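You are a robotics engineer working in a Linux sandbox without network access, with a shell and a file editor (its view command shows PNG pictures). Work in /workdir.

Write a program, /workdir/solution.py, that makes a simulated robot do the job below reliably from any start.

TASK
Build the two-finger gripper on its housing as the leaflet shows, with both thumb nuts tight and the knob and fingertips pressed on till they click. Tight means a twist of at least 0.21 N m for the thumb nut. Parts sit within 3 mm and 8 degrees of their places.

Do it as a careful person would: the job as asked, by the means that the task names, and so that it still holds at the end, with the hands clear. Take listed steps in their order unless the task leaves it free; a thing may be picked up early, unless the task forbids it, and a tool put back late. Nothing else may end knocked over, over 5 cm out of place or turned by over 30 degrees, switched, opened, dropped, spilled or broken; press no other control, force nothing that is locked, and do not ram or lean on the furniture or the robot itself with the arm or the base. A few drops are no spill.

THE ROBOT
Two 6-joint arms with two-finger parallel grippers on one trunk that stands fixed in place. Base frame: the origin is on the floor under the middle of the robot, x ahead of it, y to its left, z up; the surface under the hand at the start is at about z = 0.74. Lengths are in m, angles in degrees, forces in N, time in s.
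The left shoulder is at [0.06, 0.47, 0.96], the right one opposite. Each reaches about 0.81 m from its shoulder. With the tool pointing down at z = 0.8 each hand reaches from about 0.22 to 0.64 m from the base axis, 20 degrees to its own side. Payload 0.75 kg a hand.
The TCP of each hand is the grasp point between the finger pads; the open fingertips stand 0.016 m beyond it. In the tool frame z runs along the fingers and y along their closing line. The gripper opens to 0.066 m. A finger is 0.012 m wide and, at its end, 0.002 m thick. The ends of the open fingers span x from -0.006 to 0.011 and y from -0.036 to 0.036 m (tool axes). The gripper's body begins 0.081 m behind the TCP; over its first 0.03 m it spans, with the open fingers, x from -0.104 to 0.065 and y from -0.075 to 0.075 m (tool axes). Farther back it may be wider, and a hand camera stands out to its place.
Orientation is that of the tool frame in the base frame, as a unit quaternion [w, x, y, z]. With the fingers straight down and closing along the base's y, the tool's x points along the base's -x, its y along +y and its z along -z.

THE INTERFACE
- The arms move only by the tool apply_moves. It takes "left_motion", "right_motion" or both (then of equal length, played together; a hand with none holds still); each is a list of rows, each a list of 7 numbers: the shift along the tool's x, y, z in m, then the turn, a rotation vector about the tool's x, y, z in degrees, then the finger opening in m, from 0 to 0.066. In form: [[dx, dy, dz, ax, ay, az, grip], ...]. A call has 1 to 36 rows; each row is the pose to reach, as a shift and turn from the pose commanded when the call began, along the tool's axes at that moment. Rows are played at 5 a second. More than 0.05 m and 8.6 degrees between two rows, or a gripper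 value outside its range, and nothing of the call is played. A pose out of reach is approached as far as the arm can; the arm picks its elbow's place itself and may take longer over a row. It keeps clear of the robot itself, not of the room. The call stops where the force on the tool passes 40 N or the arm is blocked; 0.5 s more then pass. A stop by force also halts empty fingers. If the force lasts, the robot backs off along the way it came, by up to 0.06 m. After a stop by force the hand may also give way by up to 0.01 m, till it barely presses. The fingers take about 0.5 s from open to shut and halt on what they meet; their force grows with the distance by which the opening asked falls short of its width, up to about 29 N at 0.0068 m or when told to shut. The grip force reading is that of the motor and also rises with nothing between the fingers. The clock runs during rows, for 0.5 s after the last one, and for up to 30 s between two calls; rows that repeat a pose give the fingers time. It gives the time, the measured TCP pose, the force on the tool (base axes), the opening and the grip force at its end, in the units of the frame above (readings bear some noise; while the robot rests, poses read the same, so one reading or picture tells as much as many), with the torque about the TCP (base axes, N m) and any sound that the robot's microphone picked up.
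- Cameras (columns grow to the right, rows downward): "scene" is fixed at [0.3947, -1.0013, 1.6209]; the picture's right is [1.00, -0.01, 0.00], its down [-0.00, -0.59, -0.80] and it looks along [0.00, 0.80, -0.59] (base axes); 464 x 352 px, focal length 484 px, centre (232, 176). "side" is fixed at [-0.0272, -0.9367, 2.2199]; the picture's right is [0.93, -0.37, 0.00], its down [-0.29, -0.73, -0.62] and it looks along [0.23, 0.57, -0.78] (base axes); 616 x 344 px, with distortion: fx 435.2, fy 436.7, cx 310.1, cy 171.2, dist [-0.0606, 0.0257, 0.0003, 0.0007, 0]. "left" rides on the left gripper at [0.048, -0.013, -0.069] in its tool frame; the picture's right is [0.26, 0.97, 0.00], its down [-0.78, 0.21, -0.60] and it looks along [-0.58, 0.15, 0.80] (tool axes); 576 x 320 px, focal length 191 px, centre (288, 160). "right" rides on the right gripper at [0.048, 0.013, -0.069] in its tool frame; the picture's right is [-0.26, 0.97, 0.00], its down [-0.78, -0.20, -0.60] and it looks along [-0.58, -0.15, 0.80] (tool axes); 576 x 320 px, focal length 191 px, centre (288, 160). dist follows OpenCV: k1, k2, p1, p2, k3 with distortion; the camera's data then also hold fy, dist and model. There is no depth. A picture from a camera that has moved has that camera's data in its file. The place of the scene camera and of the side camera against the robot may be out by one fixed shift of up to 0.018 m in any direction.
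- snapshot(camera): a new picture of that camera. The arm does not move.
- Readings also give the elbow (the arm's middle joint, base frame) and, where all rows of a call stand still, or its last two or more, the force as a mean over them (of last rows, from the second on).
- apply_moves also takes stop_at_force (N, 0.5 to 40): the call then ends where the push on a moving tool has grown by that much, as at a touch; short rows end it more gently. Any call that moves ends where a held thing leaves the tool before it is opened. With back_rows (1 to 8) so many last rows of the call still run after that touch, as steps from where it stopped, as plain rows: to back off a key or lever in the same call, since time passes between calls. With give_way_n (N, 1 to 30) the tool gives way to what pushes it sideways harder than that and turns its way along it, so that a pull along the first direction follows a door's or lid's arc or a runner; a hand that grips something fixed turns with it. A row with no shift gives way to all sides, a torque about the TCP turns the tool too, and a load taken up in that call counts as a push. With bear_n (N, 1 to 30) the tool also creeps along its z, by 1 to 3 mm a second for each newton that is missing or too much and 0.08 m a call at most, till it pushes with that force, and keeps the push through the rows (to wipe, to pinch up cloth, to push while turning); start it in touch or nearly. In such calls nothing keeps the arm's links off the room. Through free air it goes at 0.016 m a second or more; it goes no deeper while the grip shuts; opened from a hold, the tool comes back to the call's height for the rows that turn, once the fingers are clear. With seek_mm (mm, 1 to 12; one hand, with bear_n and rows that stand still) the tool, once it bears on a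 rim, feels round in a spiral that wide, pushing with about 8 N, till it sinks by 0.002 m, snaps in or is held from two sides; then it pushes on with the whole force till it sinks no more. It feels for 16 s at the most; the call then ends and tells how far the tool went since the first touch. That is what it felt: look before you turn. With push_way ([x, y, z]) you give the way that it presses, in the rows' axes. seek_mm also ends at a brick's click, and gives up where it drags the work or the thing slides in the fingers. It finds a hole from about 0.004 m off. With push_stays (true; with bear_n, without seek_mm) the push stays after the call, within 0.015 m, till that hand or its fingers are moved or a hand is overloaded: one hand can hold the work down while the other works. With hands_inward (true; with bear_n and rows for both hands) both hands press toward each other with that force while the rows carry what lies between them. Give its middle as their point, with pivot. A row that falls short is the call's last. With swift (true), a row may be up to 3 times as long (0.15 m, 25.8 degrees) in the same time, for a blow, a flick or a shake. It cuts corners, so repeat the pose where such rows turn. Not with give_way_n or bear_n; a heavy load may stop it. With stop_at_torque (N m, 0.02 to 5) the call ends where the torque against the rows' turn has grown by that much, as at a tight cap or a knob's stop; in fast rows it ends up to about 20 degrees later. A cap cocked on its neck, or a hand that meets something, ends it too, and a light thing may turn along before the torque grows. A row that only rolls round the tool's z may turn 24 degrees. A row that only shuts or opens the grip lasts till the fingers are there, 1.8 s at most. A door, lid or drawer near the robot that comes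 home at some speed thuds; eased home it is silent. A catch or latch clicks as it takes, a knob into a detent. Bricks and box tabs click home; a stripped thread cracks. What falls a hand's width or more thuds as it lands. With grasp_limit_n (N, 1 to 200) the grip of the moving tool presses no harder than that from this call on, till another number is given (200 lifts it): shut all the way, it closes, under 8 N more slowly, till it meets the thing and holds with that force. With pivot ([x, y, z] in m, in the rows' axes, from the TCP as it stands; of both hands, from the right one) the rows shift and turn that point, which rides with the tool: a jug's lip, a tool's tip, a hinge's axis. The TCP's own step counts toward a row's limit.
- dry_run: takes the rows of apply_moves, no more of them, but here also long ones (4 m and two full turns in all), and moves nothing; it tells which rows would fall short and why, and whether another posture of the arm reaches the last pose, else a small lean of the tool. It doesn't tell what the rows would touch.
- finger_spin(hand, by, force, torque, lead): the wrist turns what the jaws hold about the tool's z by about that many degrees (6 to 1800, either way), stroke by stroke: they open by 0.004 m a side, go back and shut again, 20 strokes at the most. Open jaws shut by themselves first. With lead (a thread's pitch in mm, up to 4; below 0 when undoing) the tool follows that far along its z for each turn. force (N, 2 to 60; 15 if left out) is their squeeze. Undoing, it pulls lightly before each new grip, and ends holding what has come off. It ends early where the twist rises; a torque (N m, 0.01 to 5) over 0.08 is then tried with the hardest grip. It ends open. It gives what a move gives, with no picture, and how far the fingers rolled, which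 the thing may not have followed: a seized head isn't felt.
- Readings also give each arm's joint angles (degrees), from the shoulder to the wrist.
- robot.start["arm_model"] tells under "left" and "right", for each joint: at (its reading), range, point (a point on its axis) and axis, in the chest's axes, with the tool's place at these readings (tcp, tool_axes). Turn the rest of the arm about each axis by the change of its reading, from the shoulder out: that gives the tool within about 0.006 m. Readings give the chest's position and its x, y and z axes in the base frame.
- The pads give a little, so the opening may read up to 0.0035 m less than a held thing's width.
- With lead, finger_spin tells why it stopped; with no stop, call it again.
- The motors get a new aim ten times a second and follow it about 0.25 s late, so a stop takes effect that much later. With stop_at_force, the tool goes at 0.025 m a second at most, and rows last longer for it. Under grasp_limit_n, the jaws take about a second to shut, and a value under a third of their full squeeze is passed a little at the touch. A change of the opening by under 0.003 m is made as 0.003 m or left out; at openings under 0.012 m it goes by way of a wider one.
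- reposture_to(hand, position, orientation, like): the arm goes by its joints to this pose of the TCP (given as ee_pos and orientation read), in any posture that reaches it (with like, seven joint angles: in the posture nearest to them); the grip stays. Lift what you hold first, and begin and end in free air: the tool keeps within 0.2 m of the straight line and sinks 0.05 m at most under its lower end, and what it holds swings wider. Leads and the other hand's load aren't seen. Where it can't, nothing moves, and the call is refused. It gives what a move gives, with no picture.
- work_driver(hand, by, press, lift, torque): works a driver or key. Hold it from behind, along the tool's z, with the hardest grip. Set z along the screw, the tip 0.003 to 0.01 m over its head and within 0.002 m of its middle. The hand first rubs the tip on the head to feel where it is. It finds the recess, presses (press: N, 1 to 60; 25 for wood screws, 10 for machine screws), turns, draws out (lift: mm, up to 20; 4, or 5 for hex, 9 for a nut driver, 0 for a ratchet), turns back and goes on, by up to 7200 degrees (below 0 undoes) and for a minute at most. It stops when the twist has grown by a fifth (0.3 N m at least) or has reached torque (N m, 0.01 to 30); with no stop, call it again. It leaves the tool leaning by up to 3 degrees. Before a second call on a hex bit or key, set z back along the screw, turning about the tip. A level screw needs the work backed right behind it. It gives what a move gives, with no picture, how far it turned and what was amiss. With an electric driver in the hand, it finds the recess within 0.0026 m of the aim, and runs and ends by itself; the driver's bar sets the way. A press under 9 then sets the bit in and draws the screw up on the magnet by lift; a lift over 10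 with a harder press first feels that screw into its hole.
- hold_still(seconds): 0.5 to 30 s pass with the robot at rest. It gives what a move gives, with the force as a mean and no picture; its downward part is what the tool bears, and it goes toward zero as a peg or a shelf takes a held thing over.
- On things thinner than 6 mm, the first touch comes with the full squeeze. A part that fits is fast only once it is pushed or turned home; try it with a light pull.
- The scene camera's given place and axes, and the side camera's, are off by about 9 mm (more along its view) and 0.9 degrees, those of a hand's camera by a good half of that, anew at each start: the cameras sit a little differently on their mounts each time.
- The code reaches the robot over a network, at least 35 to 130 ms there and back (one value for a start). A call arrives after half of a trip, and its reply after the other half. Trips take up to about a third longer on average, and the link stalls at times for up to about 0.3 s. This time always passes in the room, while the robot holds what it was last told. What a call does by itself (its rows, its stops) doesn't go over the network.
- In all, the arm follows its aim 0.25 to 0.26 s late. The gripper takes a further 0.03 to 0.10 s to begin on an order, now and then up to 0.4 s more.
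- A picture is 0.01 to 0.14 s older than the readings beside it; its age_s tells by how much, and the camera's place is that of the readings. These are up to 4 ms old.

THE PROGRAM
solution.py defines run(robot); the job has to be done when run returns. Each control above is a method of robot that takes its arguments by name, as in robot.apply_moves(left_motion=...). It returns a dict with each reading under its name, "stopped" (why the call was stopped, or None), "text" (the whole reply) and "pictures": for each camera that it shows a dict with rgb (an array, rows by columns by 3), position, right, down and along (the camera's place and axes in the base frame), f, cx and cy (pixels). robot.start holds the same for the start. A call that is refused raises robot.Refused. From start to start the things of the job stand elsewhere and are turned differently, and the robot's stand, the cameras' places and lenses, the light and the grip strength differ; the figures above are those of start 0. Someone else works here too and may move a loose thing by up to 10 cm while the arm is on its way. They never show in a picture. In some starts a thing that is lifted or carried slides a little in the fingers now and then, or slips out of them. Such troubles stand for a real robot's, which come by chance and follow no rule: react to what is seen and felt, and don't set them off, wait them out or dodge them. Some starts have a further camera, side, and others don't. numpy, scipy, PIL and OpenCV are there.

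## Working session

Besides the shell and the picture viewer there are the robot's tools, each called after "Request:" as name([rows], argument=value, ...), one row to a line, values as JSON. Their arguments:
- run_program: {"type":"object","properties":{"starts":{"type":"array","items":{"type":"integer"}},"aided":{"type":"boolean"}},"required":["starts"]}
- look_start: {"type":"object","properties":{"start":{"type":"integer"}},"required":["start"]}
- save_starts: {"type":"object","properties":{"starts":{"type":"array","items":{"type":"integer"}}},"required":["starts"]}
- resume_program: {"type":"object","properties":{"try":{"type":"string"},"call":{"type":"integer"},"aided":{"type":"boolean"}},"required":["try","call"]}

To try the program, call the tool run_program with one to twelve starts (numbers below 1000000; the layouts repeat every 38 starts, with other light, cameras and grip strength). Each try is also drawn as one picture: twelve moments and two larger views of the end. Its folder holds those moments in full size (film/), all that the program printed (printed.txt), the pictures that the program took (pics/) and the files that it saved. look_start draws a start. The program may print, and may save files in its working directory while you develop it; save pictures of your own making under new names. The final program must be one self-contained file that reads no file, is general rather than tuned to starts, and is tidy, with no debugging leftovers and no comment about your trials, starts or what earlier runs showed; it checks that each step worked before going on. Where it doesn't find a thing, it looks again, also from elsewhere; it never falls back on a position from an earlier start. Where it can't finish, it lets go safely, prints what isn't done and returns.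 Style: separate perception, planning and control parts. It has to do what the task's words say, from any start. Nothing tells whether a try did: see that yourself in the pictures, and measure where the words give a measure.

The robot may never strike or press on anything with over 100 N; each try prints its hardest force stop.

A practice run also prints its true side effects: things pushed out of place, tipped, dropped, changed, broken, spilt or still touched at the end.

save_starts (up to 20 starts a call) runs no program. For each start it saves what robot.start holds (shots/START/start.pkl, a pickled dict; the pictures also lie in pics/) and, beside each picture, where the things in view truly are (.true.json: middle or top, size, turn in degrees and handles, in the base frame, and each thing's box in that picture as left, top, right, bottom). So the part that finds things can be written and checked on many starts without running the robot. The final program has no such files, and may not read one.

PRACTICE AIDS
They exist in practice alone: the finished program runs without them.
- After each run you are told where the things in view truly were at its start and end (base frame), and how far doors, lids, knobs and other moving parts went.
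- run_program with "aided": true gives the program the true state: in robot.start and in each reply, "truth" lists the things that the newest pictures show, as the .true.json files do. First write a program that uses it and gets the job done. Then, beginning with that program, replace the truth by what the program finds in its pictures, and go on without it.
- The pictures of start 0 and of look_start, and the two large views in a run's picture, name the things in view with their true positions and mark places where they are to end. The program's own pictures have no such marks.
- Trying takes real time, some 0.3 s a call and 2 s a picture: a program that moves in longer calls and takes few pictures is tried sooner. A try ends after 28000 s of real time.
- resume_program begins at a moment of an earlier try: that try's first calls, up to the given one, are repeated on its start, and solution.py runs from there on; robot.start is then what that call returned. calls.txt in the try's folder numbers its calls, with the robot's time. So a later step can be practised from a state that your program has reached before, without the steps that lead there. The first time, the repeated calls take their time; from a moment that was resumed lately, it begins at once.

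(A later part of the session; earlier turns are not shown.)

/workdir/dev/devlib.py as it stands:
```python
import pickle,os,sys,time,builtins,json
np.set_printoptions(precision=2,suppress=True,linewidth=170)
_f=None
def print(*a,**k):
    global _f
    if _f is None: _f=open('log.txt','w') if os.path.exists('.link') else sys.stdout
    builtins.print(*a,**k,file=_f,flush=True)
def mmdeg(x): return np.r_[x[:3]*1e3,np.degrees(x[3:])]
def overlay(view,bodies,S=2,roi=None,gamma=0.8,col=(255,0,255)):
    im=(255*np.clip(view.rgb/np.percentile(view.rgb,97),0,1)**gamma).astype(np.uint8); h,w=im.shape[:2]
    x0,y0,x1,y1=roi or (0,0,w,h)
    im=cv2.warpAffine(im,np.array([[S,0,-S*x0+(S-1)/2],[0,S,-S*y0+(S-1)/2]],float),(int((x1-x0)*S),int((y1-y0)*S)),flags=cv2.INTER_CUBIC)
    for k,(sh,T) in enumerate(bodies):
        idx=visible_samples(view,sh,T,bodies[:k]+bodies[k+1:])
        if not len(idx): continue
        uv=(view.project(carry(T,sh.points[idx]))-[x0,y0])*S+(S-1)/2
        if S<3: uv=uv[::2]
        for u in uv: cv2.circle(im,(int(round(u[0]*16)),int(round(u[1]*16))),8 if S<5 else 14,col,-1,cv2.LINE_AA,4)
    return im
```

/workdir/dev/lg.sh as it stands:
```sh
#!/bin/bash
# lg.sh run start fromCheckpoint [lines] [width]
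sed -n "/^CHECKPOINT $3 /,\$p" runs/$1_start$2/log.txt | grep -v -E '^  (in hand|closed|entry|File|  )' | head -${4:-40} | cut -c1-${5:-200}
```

View /workdir/v/m.png

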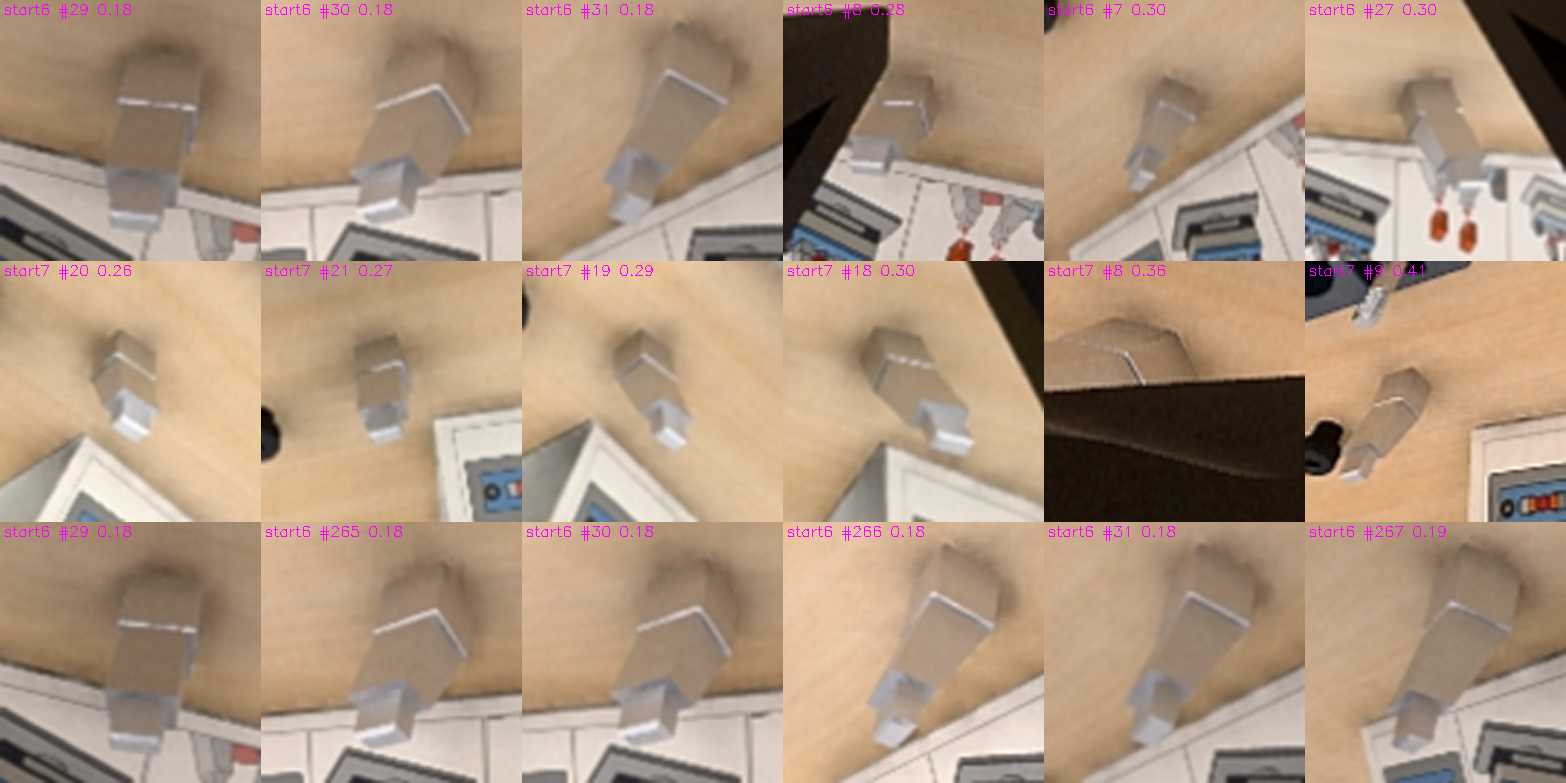

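```bash
cd /workdir && for s in 6 9 13 14 15 16; do echo == $s;  sed -n '/^CHECKPOINT 0/q;p' runs/027_start$s/log.txt | cut -c1-110 | head -6; done; echo == 17; sed -n '/^CHECKPOINT 0/q;p' runs/027_start17/log.txt | cut -c1-110 | head -22; dev/lg.sh 027 17 5 24 200
```

```text
== 6
  find finger 41 e0.37 c0.49 [526.73 -77.11] 25 e0.32 c0.44 [638.89  68.73]
  find finger 41 e0.37 c0.49 [526.73 -77.11] 25 e0.32 c0.44 [638.89  68.73]
  again finger 40 e0.37 c0.48 [527.37 -77.43] 26 e0.33 c0.45 [638.73  67.69]
  again finger 70 e0.49 c0.53 [528.49 -78.31]
  again finger 23 e0.33 c0.39 [639.37  67.93] 15 e0.49 c0.38 [447.69 317.61]
  again finger 16 e0.58 c0.45 [444.49 311.61]
== 9
  find finger 40 e0.36 c0.56 [ 622.09 -313.03] 6 e0.40 c0.05 [486.09 237.61]
  again finger 40 e0.36 c0.56 [ 622.09 -313.03] 9 e0.54 c-0.02 [308.33 120.49]
  again finger 70 e0.51 c0.48 [ 623.13 -312.87]
== 13
  find pinion 26 e0.40 c0.32 [218.84 -36.2 ]
  find finger 36 e0.37 c0.47 [ 341.77 -131.43] 15 e0.21 c0.73 [ 368.17 -614.07]
  again pinion 23 e0.38 c0.30 [219.96 -36.84]
  again pinion 44 e0.37 c0.60 [219.64 -35.96]
  again finger 38 e0.39 c0.38 [ 341.85 -131.35] 16 e0.22 c0.72 [ 370.09 -615.03]
  again finger 61 e0.44 c0.59 [ 341.37 -131.27] 15 e0.22 c0.72 [ 370.41 -615.35]
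== 14
  find finger 39 e0.38 c0.48 [ 451.29 -445.35] 37 e0.38 c0.40 [ 351.05 -190.31]
  find finger 39 e0.38 c0.48 [ 451.29 -445.35] 37 e0.38 c0.40 [ 351.05 -190.31]
  again finger 40 e0.40 c0.41 [ 351.21 -190.47] 39 e0.38 c0.48 [ 451.29 -445.35]
  again finger 63 e0.47 c0.46 [ 351.29 -190.31]
  again finger 38 e0.40 c0.44 [ 451.53 -445.03] 8 e0.44 c0.16 [330.33 -11.91]
  again finger 51 e0.38 c0.60 [ 451.45 -444.87] 8 e0.47 c0.12 [330.49 -10.31]
== 15
  find capacitor 12 e0.41 c0.58 [195.99 271.99]
  find finger 14 e0.74 c0.26 [245.77  99.69] 14 e0.73 c0.25 [245.69  99.37]
  again capacitor 13 e0.45 c0.62 [195.59 273.11]
  again capacitor 31 e0.53 c0.63 [195.43 272.95]
  again finger 14 e0.71 c0.23 [244.65 102.81] 13 e0.38 c0.58 [ 195.37 -103.75]
  again finger 13 e0.38 c0.62 [ 195.93 -108.87] 7 e0.49 c0.15 [248.01  72.49]
== 16
  find pinion 26 e0.24 c0.63 [ 457.56 -322.52] 1 e0.19 c0.08 [418.6 257.4]
  find rack 51 e0.30 c0.86 [ 540.67 -336.56] 47 e0.35 c0.78 [ 333.85 -194.02]
  find rack 51 e0.30 c0.86 [ 540.67 -336.56] 47 e0.35 c0.78 [ 333.85 -194.02]
  find finger 29 e0.27 c0.53 [ 320.73 -351.03] 22 e0.18 c0.63 [ 543.77 -354.39]
  again pinion 26 e0.23 c0.66 [ 458.2 -323. ] 2 e0.20 c0.14 [418.6 255.8]
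  again pinion 39 e0.31 c0.65 [ 458.44 -324.6 ] 1 e0.20 c0.11 [418.44 251.24]
== 17
  find fingertip 15 e0.33 c0.16 [ 556.11 -150.69] 6 e0.28 c-0.02 [350.75 -81.89]
  find fingertip 15 e0.33 c0.16 [ 556.11 -150.69] 6 e0.28 c-0.02 [350.75 -81.89]
  find knob -6 e0.34 c-0.63 [277.01   3.41] -16 e0.25 c-0.79 [259.25 -19.79]
  find thumb nut 14 e0.25 c0.28 [500.96 -46.16] 10 e0.34 c-0.04 [596.8   12.24]
  find thumb nut 14 e0.25 c0.28 [500.96 -46.16] 10 e0.34 c-0.04 [596.8   12.24]
  find driver board 16 e0.49 c-0.36 [261.32 163.32]
  find pinion 4 e0.16 c0.24 [ 446.04 -185.  ] -11 e0.13 c-0.79 [342.28 169.56]
  find guide bush 25 e0.29 c0.74 [503.23 -43.97] 9 e0.20 c0.34 [557.55 -21.09]
  find rack 29 e0.22 c0.76 [679.28 -88.31] 23 e0.15 c0.78 [ 376.36 -571.54]
  find finger 43 e0.33 c0.58 [377.93  97.53] 20 e0.21 c0.38 [ 454.09 -118.95]
  find finger 43 e0.33 c0.58 [377.93  97.53] 20 e0.21 c0.38 [ 454.09 -118.95]
  again fingertip 6 e0.28 c-0.02 [350.75 -81.89] 4 e0.28 c-0.05 [ 556.11 -149.57]
  again fingertip 20 e0.34 c0.24 [ 555.63 -163.09] 14 e0.28 c0.20 [351.23 -88.93]
  again fingertip 20 e0.32 c0.22 [ 555.39 -160.45] 14 e0.28 c0.20 [351.31 -88.85]
  again fingertip 20 e0.32 c0.22 [ 555.39 -160.45] 14 e0.28 c0.20 [351.31 -88.85]
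  again fingertip 27 e0.43 c0.12 [ 560.35 -159.49] 14 e0.28 c0.20 [351.31 -88.85]
  again knob -10 e0.27 c-0.49 [260.05 -26.19] -33 e0.17 c-0.91 [276.77   3.41]
  again thumb nut 4 e0.38 c0.17 [206.96 320.48] 2 e0.31 c-0.21 [595.84  11.6 ]
  again thumb nut 11 e0.24 c0.19 [513.68 -54.08] 5 e0.32 c-0.16 [596.16  12.64]
  again thumb nut 21 e0.30 c0.24 [509.2 -49.2] 19 e0.30 c0.23 [567.52 -24.24]
  again thumb nut 17 e0.28 c0.17 [509.04 -48.96] 9 e0.21 c0.21 [564.4 -21.6]
  again thumb nut 17 e0.28 c0.17 [509.04 -48.96] 9 e0.21 c0.21 [564.4 -21.6]
CHECKPOINT 5 call 584
INSTALL rack guide left lean 0 cant 0 0 w 0.056 cost 1.1 t 1452
  see #233 [-0.05  0.37  0.18] housing 0.80
  see #234 [0.12 0.1  0.15] housing 0.79
  see #235 [ 0.09 -0.1   0.22] housing 0.80 rack gui 0.78
  see #236 [-0.3  -0.41 -0.57] rack gui 0.77
  see #237 [0.06 0.03 0.18] rack gui 0.78
  lower 50.7/2(-0.4,-0.2)-3 48.6/2(0.1,-0.3)-0 48.3/4(0.5,-0.7)4 47.1/6(0.3,-0.4)7
  SEEK [ 0.17 -0.52 -1.19  0.82  1.11 -0.28] the left tool went since the first touch: [0.0003, -0.0001, -0.0019]
  SANK -1.5
  see #238 [ 0.15  0.15 -0.02] housing 0.72 rack gui 0.75 thumb nu 0.13 thumb nu 0.03
  DOWN [ 0.43 -0.29  0.22  0.63  0.9  -0.28]
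  see #239  housing 0.59 thumb nu 0.14 thumb nu 0.06
  SEATED rack guide [-0.06 -0.05 16.93] 0.50 0.68 0.68 0.68 0.68 0.68 0.36 0.33 0.21 0.20 0.13
SETBACK the rack guide is not all the way in
  find thumb nut 39 e0.46 c0.64 [571.14 -20.08]
  find thumb nut 74 e0.76 c0.70 [513.54 -44.08]
REFOUND thumb nut False [60.07 27.26  0.  ]
REFOUND thumb nut False [-60.12 -26.65  -0.  ]
INSTALL rack guide left lean 0 cant 0 0 w 0.056 cost 0.2 t 1512
  see #244 [-0.24 -0.35  0.76] housing 0.75
  see #245 [ 0.14  0.32 -0.61] housing 0.56 thumb nu 0.04 thumb nu 0.10
SETBACK the rack guide is not where it was
  find rack guide 0 e0.18 c-0.15 [430.47 268.44] -1 e0.17 c-0.14 [431.84  87.55]
```

```bash
cd /workdir; wc -l src/*; cat dev/mk.sh; cat dev/hooks.py
```

```text
    78 src/a_geometry.py
   154 src/b_shapes.py
    47 src/c_hand.py
   107 src/c_parts.py
    77 src/d_kinematics.py
   420 src/e_vision.py
   261 src/f_finding.py
    94 src/g_planning.py
   205 src/g_planning2.py
    76 src/g_planning3.py
   202 src/h_control.py
   190 src/i_cell.py
   511 src/j_job.py
  2422 total
#!/bin/bash
# usage: mk.sh ["extra python"] -> solution.py (dev build);  mk.sh final -> clean build
cd /workdir
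if [ "$1" = final ]; then cat src/[a-z]*.py | grep -v '#D$' > solution.py
else (cat src/[a-z]*.py; grep -v -E '^(_f=None|def print|    global _f|    if _f is None|    builtins.print)' dev/devlib.py; cat dev/hooks.py; echo "$1") > solution.py; fi
python3 -c "compile(open('solution.py').read(),'s','exec')"
LOG=[]; CALLS=[0]; CHECK=[]; _nf=None
def note(*a):
    global _nf
    if _nf is None: _nf=open('log.txt','w') if os.path.exists('.link') else sys.stdout
    builtins.print(*a,file=_nf,flush=True)
def sound(r): return ' '.join(l for l in r['text'].split('\n') if not l.startswith(('time','left_','right_','chest','left joints','right joints','stops so far'))).replace('; the commanded pose is now the measured one','')
def record(cell,v,fits=None,T0=None):
    LOG.append(dict(tag=sys._getframe(2).f_code.co_name+'/'+sys._getframe(3).f_code.co_name,side=v.arm.side,call=CALLS[0],f=v.focal,T=v.T.copy(),tool=v.tool.copy(),q=v.q,g=v.opening,read=v.read_pose,reply={k:x for k,x in v.arm.reply.items() if k!='pictures'},pic={k:x for k,x in LASTPIC[0].items() if k!='rgb'},
        jpg=cv2.imencode('.webp',v.rgb,[cv2.IMWRITE_WEBP_QUALITY,101])[1],things=[(t.kind.name,t.pose(v),isinstance(t.parent,Arm)) for t in cell.scene.things if not t.gone()]))
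    with open('log.pks','ab') as f: pickle.dump(LOG[-1],f)
    LOG[-1]=None
    if fits: note('  see #%d'%(len(LOG)-1),mmdeg(twist_between(T0,v.T,T0[:3,3]))[:3] if T0 is not None else '',' '.join('%s %.2f'%(t.kind.name[:8],f.quality) for t,f in fits.items() if f.seen>5 and isinstance(t,Thing) and (f.quality<.45 and (t.parent is None or t.kind is RACK) or isinstance(t.parent,Arm) or t.kind is HOUSING)))
LASTPIC=[None]; BEGAN=time.time(); LIMIT=4300
class Counting:
    def __init__(s,r): s._r=r; s.start=r.start; s.Refused=r.Refused
    def __getattr__(s,n):
        f=getattr(s._r,n)
        def g(**k):
            if time.time()-BEGAN>LIMIT: raise TimeoutError('watchdog')
            CALLS[0]+=1; r=f(**k)
            if n=='snapshot': LASTPIC[0]=dict(r['pictures'][k['camera']],truth=r.get('truth'))
            elif 'heard' in r['text'] or r['stopped']: note('    [call %d] %s'%(CALLS[0],sound(r)[:160]))
            return r
        return g
def checkpoint(job):
    c=job.cell; sc=c.scene; ix=lambda p:None if p is None else p.side if isinstance(p,Arm) else sc.things.index(p)
    CHECK.append(dict(call=CALLS[0],done=len(job.done),placed={SEATS.index(s):ix(t) for s,t in job.placed.items()},parked=[a.side for a in c.parked],doubted=[ix(t) for t in c.doubted],P=sc.P.copy(),table=sc.table,leaf=sc.fixtures[1][1],
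        things=[(ix(t.parent),{k:v for k,v in vars(t).items() if k not in('kind','shape','parent')}) for t in sc.things],
        arms={s:({k:v for k,v in vars(a).items() if k not in('robot','slack','reply')},a.slack.x.copy(),a.slack.P.copy(),sc.last_posture[a],{k:v for k,v in a.reply.items() if k!='pictures'}) for s,a in c.arms.items()},start=START[0]))
    pickle.dump(CHECK,open('check.pkl','wb')); note('CHECKPOINT',len(job.done),'call',CALLS[0])
START=[None]
def revive(robot,ck):
    robot.start=ck['start']; job=Job(Cell(robot)); c=job.cell; sc=c.scene; CALLS[0]=ck['call']
    ob=lambda i:None if i is None else c.arms[i] if isinstance(i,str) else sc.things[i]
    for t,(p,d) in zip(sc.things,ck['things']): t.parent=ob(p); vars(t).update(d)
    for s,(d,x,P,lp,rep) in ck['arms'].items(): a=c.arms[s]; vars(a).update(d); a.slack.x,a.slack.P,sc.last_posture[a],a.reply=x,P,lp,rep
    sc.P,sc.table=ck['P'],ck['table']; sc.fixtures[1:]=[(LEAFLET,ck['leaf'])]; c.surveyed=True; c.parked={ob(s) for s in ck['parked']}; c.doubted={ob(i) for i in ck['doubted']}
    job.done=SEATS[:ck['done']]; job.placed={SEATS[k]:ob(i) for k,i in ck['placed'].items()}
    return job
RESUME=None; STOP=None
def run(robot):
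    robot=Counting(robot); t0=time.time()
    if RESUME: job=revive(robot,[c for c in pickle.load(open('/workdir/runs/%s/check.pkl'%RESUME[0],'rb')) if c['done']==RESUME[1]][0])
    else: job=Job(Cell(robot))
    START[0]=dict(robot.start,pictures={s:dict(p,rgb=None) for s,p in robot.start['pictures'].items()}); pickle.dump(START[0],open('start.pkl','wb'))
    if STOP: del SEATS[STOP:]
    try: job.build()
    except Exception as e:
        import traceback; note(traceback.format_exc()); builtins.print('FAILED at',len(job.done),repr(e))
    try: job.withdraw()
    except Exception: import traceback; note(traceback.format_exc())
    note('END',len(job.done),'real %.0f s, cpu %.0f s'%(time.time()-t0,time.process_time()))
```

```bash
cd /workdir; cat src/a_geometry.py src/b_shapes.py src/c_hand.py src/c_parts.py
```

```text
import copy
import functools

import cv2
import numpy as np
from scipy.spatial.transform import Rotation

MM = 1e-3
UP = np.array([0.0, 0.0, 1.0])


# ======================================================================================
# Geometry
# ======================================================================================

def unit(v):
    v = np.asarray(v, float)
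    return v / np.maximum(np.linalg.norm(v, axis=-1, keepdims=True), 1e-12)


def turn(vector):
    """Rotation matrix of a rotation vector in radians."""
    return cv2.Rodrigues(np.array(vector, float))[0]


def turn_of(R):
    return Rotation.from_matrix(R[:3, :3]).as_rotvec()


def frame(p=(0, 0, 0), R=None):
    T = np.eye(4)
    T[:3, 3] = p
    if R is not None:
        T[:3, :3] = R
    return T


def about_z(degrees, p=(0, 0, 0)):
    return frame(p, turn(UP * np.radians(degrees)))


def inverse(T):
    return frame(-T[:3, :3].T @ T[:3, 3], T[:3, :3].T)


def carry(T, points):
    return np.asarray(points, float) @ T[:3, :3].T + T[:3, 3]


def twisted(T, twist, centre=(0, 0, 0)):
    """T shifted by twist[:3] and turned by twist[3:] about centre, all in the outer frame."""
    R = turn(twist[3:])
    return frame(R @ (T[:3, 3] - centre) + centre + twist[:3], R @ T[:3, :3])


def twist_between(A, B, centre):
    """The twist about centre that takes A to B."""
    M = B @ inverse(A)
    return np.r_[carry(M, centre) - centre, turn_of(M)]


def yaw_of(T):
    return np.degrees(np.arctan2(T[1, 0] - T[0, 1], T[0, 0] + T[1, 1]))


def tilt_of(T):
    return np.degrees(np.arccos(np.clip(T[2, 2], -1, 1)))


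def wrap(degrees, period=360.0):
    return (degrees + period / 2) % period - period / 2


def cross(a, b):
    a, b = np.asarray(a), np.asarray(b)
    return np.stack([a[..., 1] * b[..., 2] - a[..., 2] * b[..., 1],
                     a[..., 2] * b[..., 0] - a[..., 0] * b[..., 2],
                     a[..., 0] * b[..., 1] - a[..., 1] * b[..., 0]], -1)


# ======================================================================================
# Solid models (sizes in mm)
# ======================================================================================

def disc(diameter, z, x=0.0, y=0.0, sides=32):
    a = np.arange(sides) * 2 * np.pi / sides
    r = diameter / 2 * (1 + (np.pi / sides) ** 2 / 3)
    return np.c_[x + r * np.cos(a), y + r * np.sin(a), np.full(sides, float(z))]


def rect(length, width, z, x=0.0, y=0.0, corner=0.0):
    points = []
    for k, (sx, sy) in enumerate(((1, 1), (-1, 1), (-1, -1), (1, -1))):
        for a in np.radians(90 * k + (np.linspace(0, 90, 5) if corner else np.zeros(1))):
            points.append([x + sx * (length / 2 - corner) + corner * np.cos(a),
                           y + sy * (width / 2 - corner) + corner * np.sin(a), z])
    return np.array(points)


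class Solid:
    """A convex body lofted through rings of points from the bottom up, with its colour and its holes."""

    def __init__(self, colour, *rings, holes=()):
        self.colour = colour
        self.rings = np.array(rings, float) * MM
        self.holes = holes
        a, b = self.rings[:-1], self.rings[1:]
        self.sides = unit(cross(np.roll(b, -1, 1) - a, b - np.roll(a, -1, 1)))
        self.caps = [sign * unit(cross(r, np.roll(r, -1, 0)).sum(0))
                     for sign, r in ((-1, self.rings[0]), (1, self.rings[-1]))]
        self.corners = self.rings.reshape(-1, 3)
        self.middle = (self.corners.min(0) + self.corners.max(0)) / 2
        self.radius = np.linalg.norm(self.corners - self.middle, axis=1).max()
        self.normals = np.vstack([self.sides.reshape(-1, 3)] + self.caps)
        self.offsets = (self.corners @ self.normals.T).max(0)

    def moved(self, T):
        return Solid(self.colour, *carry(T, self.rings) / MM, holes=[hole.moved(T) for hole in self.holes])

    def edges(self, hollow=False):
        """Both ends of each edge and the outward normals of the faces that meet in it."""
        rings, count = self.rings, self.rings.shape[1]
        sides = -self.sides if hollow else self.sides
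        faces = np.concatenate([np.tile(self.caps[0], (1, count, 1)), sides, np.tile(self.caps[1], (1, count, 1))])
        level = rings, np.roll(rings, -1, 1), faces[:-1], faces[1:]
        rising = rings[:-1], rings[1:], sides, np.roll(sides, 1, 1)
        return [np.vstack([a.reshape(-1, 3), b.reshape(-1, 3)]) for a, b in zip(level, rising)]

    def span(self, origin, ways, grow=0.0):
        """Where the rays origin + t * ways enter and leave the body, and the face that they enter by."""
        rate = ways @ self.normals.T
        rate[np.abs(rate) < 1e-12] = 1e-12
        t = (self.offsets + grow - self.normals @ origin) / rate
        entries = np.where(rate < 0, t, -np.inf)
        return entries.max(1), np.where(rate > 0, t, np.inf).min(1), entries.argmax(1)


class Shape:
    """Several solids as one rigid thing, with sample points along all its edges."""

    def __init__(self, *solids, spacing=1.5, marked=None):
        """marked picks, from the samples' places in mm, those that pictures are to be searched for."""
        self.solids = solids
        groups = [(s.edges(), k) for k, s in enumerate(solids)]
        groups += [(h.edges(hollow=True), k) for k, s in enumerate(solids) for h in s.holes]
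        a, b, n1, n2 = (np.vstack([g[i] for g, _ in groups]) for i in range(4))
        owner = np.concatenate([np.full(len(g[0]), k) for g, k in groups])
        length = np.linalg.norm(b - a, axis=1)
        counts = np.maximum(np.round(length / (spacing * MM)), 1).astype(int)
        edge = np.repeat(np.arange(len(a)), counts)
        along = np.concatenate([(np.arange(n) + 0.5) / n for n in counts])
        self.steps = ((b - a) / counts[:, None])[edge]
        self.points = a[edge] + (b - a)[edge] * along[:, None]
        self.n1, self.n2, self.owner = n1[edge], n2[edge], owner[edge]
        self.crease = (self.n1 * self.n2).sum(1) < np.cos(np.radians(28))
        self.marked = marked(*(self.points / MM).T) if marked else np.ones(len(self.points), bool)
        self.corners = np.vstack([s.corners for s in solids])
        self.low, self.high = self.corners.min(0), self.corners.max(0)
        self.middle = (self.low + self.high) / 2
        self.radius = np.linalg.norm(self.corners - self.middle, axis=1).max()

    def outline(self, eye):
        """Which samples lie on a silhouette or on a crease that faces the eye, and which on a silhouette."""
        rays = self.points - eye
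        front1, front2 = (rays * self.n1).sum(1) < 0, (rays * self.n2).sum(1) < 0
        return (front1 ^ front2) | (self.crease & (front1 | front2)), front1 ^ front2

    def surface(self, eye, count):
        """About count points of the surface, evenly spread as the eye sees it, their colours and the solid angle of each."""
        ahead = unit(self.middle - eye)
        across = unit(cross(ahead, np.eye(3)[np.abs(ahead).argmin()]))
        axes = np.array([across, cross(ahead, across)])
        flat = (self.corners - eye) @ axes.T / np.maximum((self.corners - eye) @ ahead, 0.01)[:, None]
        pitch = np.sqrt(np.ptp(flat, axis=0).prod() / count / 2)
        grid = np.meshgrid(*[np.arange(a + pitch / 2, b, pitch) for a, b in zip(flat.min(0), flat.max(0))])
        ways = ahead + np.stack(grid, -1).reshape(-1, 2) @ axes
        depth, owner = np.full(len(ways), np.inf), np.full(len(ways), -1)
        for k, solid in enumerate(self.solids):
            enter, leave, _ = solid.span(eye, ways)
            hit = (enter < leave) & (enter < depth)
            depth[hit], owner[hit] = enter[hit], k
            for hole in solid.holes:
                first, last, _ = hole.span(eye, ways, 0.15 * MM)
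                owner[hit & (first <= enter) & (last >= enter)] = -1
        return (eye + ways * np.minimum(depth, 9)[:, None])[owner >= 0], [self.solids[k].colour for k in owner[owner >= 0]], pitch ** 2

    def hides(self, eye, points, grow=-0.15 * MM):
        """Which points this shape hides from the eye (both in the shape's frame)."""
        hidden = np.zeros(len(points), bool)
        ways = points - eye
        far = np.linalg.norm(ways, axis=1)
        ways = ways / far[:, None]
        for solid in self.solids:
            offset = solid.middle - eye
            depth, reach = ways @ offset, solid.radius + abs(grow)
            near = np.flatnonzero(~hidden & (offset @ offset - depth ** 2 < reach ** 2) & (depth - reach < far))
            if not len(near):
                continue
            enter, leave, _ = solid.span(eye, ways[near], grow)
            leave = np.minimum(leave, far[near])
            hit = (enter < leave) & (leave > 0)
            near, enter, leave = near[hit], enter[hit], leave[hit]
            solid_there = np.ones(len(near), bool)
            for hole in solid.holes if len(near) else ():
                first, last, _ = hole.span(eye, ways[near], 0.15 * MM)
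                solid_there &= ~((first <= enter) & (last >= leave))
            hidden[near[solid_there]] = True
        return hidden


def cylinder(colour, diameter, z0, z1, x=0.0, y=0.0, top=0.0, foot=0.0, holes=(), sides=32):
    """An upright cylinder whose top and foot may be chamfered."""
    profile = [(diameter - 2 * foot, z0)] * bool(foot) + [(diameter, z0 + foot), (diameter, z1 - top)]
    profile += [(diameter - 2 * top, z1)] * bool(top)
    return Solid(colour, *[disc(d, z, x, y, sides) for d, z in profile], holes=holes)


def block(colour, length, width, z0, z1, x=0.0, y=0.0, top=0.0, corner=0.0, holes=()):
    """An upright box whose corners may be rounded and whose top may be chamfered."""
    profile = [(0, z0), (0, z1 - top)] + [(top, z1)] * bool(top)
    return Solid(colour, *[rect(length - 2 * c, width - 2 * c, z, x, y, max(corner - c, 0.1) if corner else 0)
                           for c, z in profile], holes=holes)


def bore(diameter, z0, z1, x=0.0, y=0.0, lead=0.0):
    return cylinder(None, diameter, z0, z1, x, y, sides=24) if not lead else Solid(
        None, *[disc(d, z, x, y, 24) for d, z in ((diameter, z0), (diameter, z1 - lead), (diameter + 2 * lead, z1))])


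def slot(length, width, z0, z1, x=0.0, y=0.0, lead=0.0):
    return Solid(None, *[rect(length + 2 * c, width + 2 * c, z, x, y)
                         for c, z in [(0, z0), (0, z1 - lead)] + [(lead, z1)] * bool(lead)])


# ======================================================================================
# The robot's hand (tool axes, mm)
# ======================================================================================

JAW_TIP = 16.0
PAD = np.array([3.7, 0.0, 11.0]) * MM
# Sections through a finger: z, then from and to in x, then from and to in y beyond the opening.
JAW_WEDGE = ((-30, -17.6, 18.0, 4.6, 22.0), (JAW_TIP, -1.1, 8.6, 0.0, 2.0))
JAW_ROOT = ((-80, -23, 16, 6, 29), (-53, -23, 23.8, 6, 31), (-46.5, -23, 25.5, 6, 31), (-40, -22, 23.5, 6, 31), (-33, -19, 15, 5.5, 29))
# Boxes round the rest of the hand: from and to in x, y and z.
HAND_BOXES = ((-24, 24, -76, 76, -112, -79), (-105, -50, -24, 24, -135, -79), (24, 66, -28, 28, -110, -62),
              (-26, 26, -60, 60, -80, -56), (-36, 36, -40, 40, -235, -112))


def jaw_shape(way):
    """A finger as pictures show it; only the long straight edges of its tapering end are searched for."""
    def loft(sections):
        return Solid("black", *[rect(x1 - x0, y1 - y0, z, (x0 + x1) / 2, way * (y0 + y1) / 2) for z, x0, x1, y0, y1 in sections])

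    def marked(x, y, z):
        inner = way * y < (JAW_TIP - z) * 0.1 + 0.3
        return (z > -16) & np.where(x > 8, ~inner, inner)

    return Shape(loft(JAW_WEDGE), loft(JAW_ROOT), marked=marked)


JAW, OTHER_JAW = jaw_shape(1), jaw_shape(-1)


def box_points(x0, x1, y0, y1, z0, z1, spacing):
    axes = [np.linspace(a, b, int(np.ceil((b - a) / spacing)) + 1) for a, b in ((x0, x1), (y0, y1), (z0, z1))]
    grid = np.stack(np.meshgrid(*axes), -1).reshape(-1, 3)
    return grid[((grid == grid.min(0)) | (grid == grid.max(0))).any(1)]


def jaw_points():
    points, table = [], np.array(JAW_ROOT + JAW_WEDGE, float)
    for z in np.r_[np.arange(JAW_TIP, -20, -4), np.arange(-22, -59, -6)]:
        x0, x1, y0, y1 = (np.interp(z, table[:, 0], table[:, k]) for k in range(1, 5))
        points.append(box_points(x0, x1, y0, y1, z, z, 4 if z > -20 else 7))
    return np.vstack(points) * MM


JAW_POINTS = jaw_points()
BODY_POINTS = np.vstack([box_points(*box, 14) for box in HAND_BOXES]) * MM


# ======================================================================================
# The kit (each part's own axes are those of the housing once it is fitted; mm)
# ======================================================================================

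class Grip:
    """Two opposite faces to hold a part by: their distance, the height of their top and how deep the fingertips go.

    A grip with one finger in a hole of the part serves only to move it about the table.
    """

    def __init__(self, width, top, depths, across="y", x=0.0, y=0.0, cost=0.0, in_hole=False):
        self.width, self.top, self.depths, self.x, self.y = width, top, depths, x, y
        self.headings, self.cost, self.in_hole = (0, 180) if across == "y" else (90, -90), cost, in_hole


class Kind:
    """A sort of thing. It looks and fits the same after a turn by period degrees; 0 stands for round."""

    def __init__(self, name, period, solids, grips=(), marked=None):
        self.name, self.period, self.grips = name, period, grips
        self.shape = Shape(*solids, marked=marked)


def tooth(colour, root, tip, height, pose):
    """A tooth along x; root and tip are each a distance and a width."""
    outline = [(root[0], -root[1] / 2), (tip[0], -tip[1] / 2), (tip[0], tip[1] / 2), (root[0], root[1] / 2)]
    return Solid(colour, *[carry(pose, [(x, y, z) for x, y in outline]) for z in (0, height)])


HOUSING = Kind("housing", 360, [
    block("steel", 190, 99.7, 0, 12.6, corner=4.6),
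    block("slate", 150, 56, 24.1, 53.5, corner=4.2, holes=[
        bore(33, 28, 53.5), bore(16.6, 33, 53.5, 29.5), slot(13, 41.3, 33, 53.5, -31),
        bore(10.5, 40, 53.5, 50, -18), bore(10.5, 40, 53.5, -50, 18)]),
    *[cylinder("steel", 7.8, 53.5, 104, x, top=1, sides=16) for x in (63, -63)]])
HOLDER = Kind("washer holder", 360, [
    block("slate", 181.5, 40, 0, 13.4, corner=4, holes=[bore(9.6, 0, 13.4, x) for x in (-22.5, -67.5)]),
    *[cylinder("slate", d, z0, z1, x, sides=16) for x in (22.5, 67.5) for d, z0, z1 in ((17.4, 13.4, 24), (8, 24, 28.5))]])
BOARD = Kind("driver board", 180, [block("green", 11, 39.8, 0, 32.6)],
             [Grip(11, 33, (9,), "x"), Grip(40, 33, (7,), "y", cost=3)])
CAPACITOR = Kind("capacitor", 0, [cylinder("navy", 15.4, 0, 31.5, top=0.7, foot=0.5, sides=24), cylinder("steel", 12, 31, 31.7, sides=24)],
                 [Grip(16, 32, (9,))], marked=lambda x, y, z: np.hypot(x, y) > 7)
MOTOR = Kind("motor", 0, [cylinder("black", 31.8, 0, 7.3), cylinder("steel", 31.8, 7.3, 38.5),
                          cylinder("steel", 5.7, 38.5, 63, top=0.8, sides=16)], [Grip(32, 38.5, (9,))])
PIN = Kind("dowel pin", 0, [cylinder("steel", 10, 0, 26, top=1.2, sides=24)], [Grip(10, 26, (9,))])
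GUIDE = Kind("rack guide", 180, [
    block("white", 150, 56, 0, 28.9, corner=4, holes=[slot(78.7, 46.8, 16.8, 28.9), bore(8.4, 0, 28.9, 63), bore(8.4, 0, 28.9, -63)]),
    *[block("white", 21.5, 3.1, 16.8, 23.9, -28.6 * way, 10 * way) for way in (1, -1)]], [Grip(56, 29, (14,))])
PINION = Kind("pinion", 360 / 14, [
    cylinder("brass", 23.4, 0, 11.6), cylinder("brass", 11.9, 11.6, 40, top=1.2, sides=24),
    *[tooth("brass", (11.4, 2.0), (15.8, 0.7), 11, about_z(90 + k * 360 / 14)) for k in range(14)]], [Grip(12, 40, (15, 11))])
RACK = Kind("rack", 360, [
    block("steel", 70, 6.9, 0, 11.9, 0, 19.65), block("steel", 14.1, 9.2, 0, 11.9, 28, 11.6),
    block("steel", 14.1, 14.1, 0, 40, 28, 0, top=1.5),
    *[tooth("steel", (0, 4.2), (4, 1.6), 11.9, about_z(-90, (2 * np.pi * (k - 4.5), 16.25, 0))) for k in range(8)]],
    [Grip(14, 40, (17, 12), "x", 28), Grip(14, 40, (17, 12), "y", 28)])
COVER = Kind("cover", 180, [block("blue", 150, 56, 0, 8.2, corner=4, holes=[
    bore(17.6, 0, 8.2), *[bore(9, 0, 8.2, x) for x in (63, -63)], *[slot(24.3, 15.7, 0, 8.2, x) for x in (28, -28)]])],
    [Grip(56, 9, (7,)), *[Grip(20, 9, (7,), "y", x, y, 2, True) for x in (28, -28) for y in (18, -18)]])
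BUSH = Kind("guide bush", 0, [cylinder("black", 16.6, 0, 7.8), cylinder("black", 21.8, 7.8, 16.6, holes=[bore(12.6, 7.8, 16.6)])],
            [Grip(22, 17, (7,))])
KNOB = Kind("knob", 0, [cylinder("red", 21.8, 0, 12)], [Grip(22, 13, (9,))])
WASHER = Kind("washer", 0, [cylinder("steel", 22.8, 0, 3.9, holes=[bore(9.4, 0, 3.9)])], [Grip(23, 4, (4.5, 3.0))])
NUT = Kind("thumb nut", 0, [cylinder("black", 18.6, 0, 12.1), cylinder("black", 26.9, 12.1, 23.8, holes=[bore(10, 12.1, 23.8)])],
           [Grip(27, 24, (10,))])
FINGER = Kind("finger", 360, [
    block("steel", 22, 22.6, 0, 21.5), Solid("steel", rect(21.3, 20.1, 21.5), rect(14.1, 20, 52, -10.1)),
    block("steel", 8.2, 14, 52, 65, -10.1, top=1.2)],
    [Grip(20, 52, (14,), "y", -7), Grip(8, 65, (11,), "x", -10, cost=2)])
FINGERTIP = Kind("fingertip", 180, [block("orange", 14, 21, 0, 21, corner=2.4)],
                 [Grip(14, 21.5, (13,), "x"), Grip(21, 21.5, (13,), "y")])

PEGS = [about_z(0, (x * MM, 0, 24 * MM)) for x in (22.5, 67.5)]
LEAFLET_WIDTH = 424
LEAFLET = Shape(Solid("white", rect(210, LEAFLET_WIDTH + 10, 0, 101), rect(20, LEAFLET_WIDTH + 10, 272, 156)), spacing=50)
PLATFORM = Shape(block("black", 100, 1100, 31, 95, 126), spacing=50)
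# What may stand on the table, for as long as nothing has been seen.
UNSEEN = Shape(block("white", 600, 1300, 0, 108, 480), Solid("white", rect(200, 900, 0, 680), rect(50, 900, 270, 755)), spacing=200)


class Seat:
    """A part's place on the housing, and the height above it at which the part first engages.

    how: "slide" goes in and may be felt into its hole, "set" goes on without that, "drop" is let go just above its place,
    "click" is pressed on and "screw" is screwed on. on is the seat of a sliding part that carries this one.
    """

    def __init__(self, kind, x, y, z, entry, how="slide", yaw=0.0, on=None):
        self.kind, self.local, self.how, self.on = kind, about_z(yaw, np.array([x, y, z]) * MM), how, on
        self.entry, self.release = entry * MM, {"drop": 4, "screw": 6.4}.get(how, 0) * MM


RACK_SEATS = [Seat(RACK, 0, 0, 71.3, 13, "set", yaw) for yaw in (0, 180)]
FINGER_SEATS = [Seat(FINGER, 28 * way, 0, 93.8, 17.5, "set", 90 - 90 * way, on) for way, on in zip((1, -1), RACK_SEATS)]
SEATS = [
    Seat(BOARD, -31, 0, 33.8, 20), Seat(CAPACITOR, 29.5, 0, 34, 20), Seat(MOTOR, 0, 0, 27.6, 26),
    Seat(PIN, 50, -18, 41, 13), Seat(PIN, -50, 18, 41, 13),
    Seat(GUIDE, 0, 0, 54.3, 50), Seat(PINION, 0, 0, 71.3, 20), *RACK_SEATS,
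    Seat(COVER, 0, 0, 84, 27), Seat(BUSH, 0, 0, 85, 26), Seat(KNOB, 0, 0, 103.3, 8, "click"),
    *[Seat(WASHER, x, 0, 92.3, 12, "drop") for x in (63, -63)], *[Seat(NUT, x, 0, 96.1, 8, "screw") for x in (63, -63)],
    *FINGER_SEATS, *[Seat(FINGERTIP, 17.9 * way, 0, 144.5, 14, "click", on=on) for way, on in zip((1, -1), FINGER_SEATS)]]
# The loose things, those first that are easiest to tell from the others.
INVENTORY = [COVER, HOLDER, GUIDE, FINGERTIP, FINGERTIP, KNOB, NUT, NUT, BOARD, CAPACITOR, PINION, BUSH,
             RACK, RACK, MOTOR, FINGER, FINGER, PIN, PIN]
THREAD_PITCH = 1.25 * MM
```

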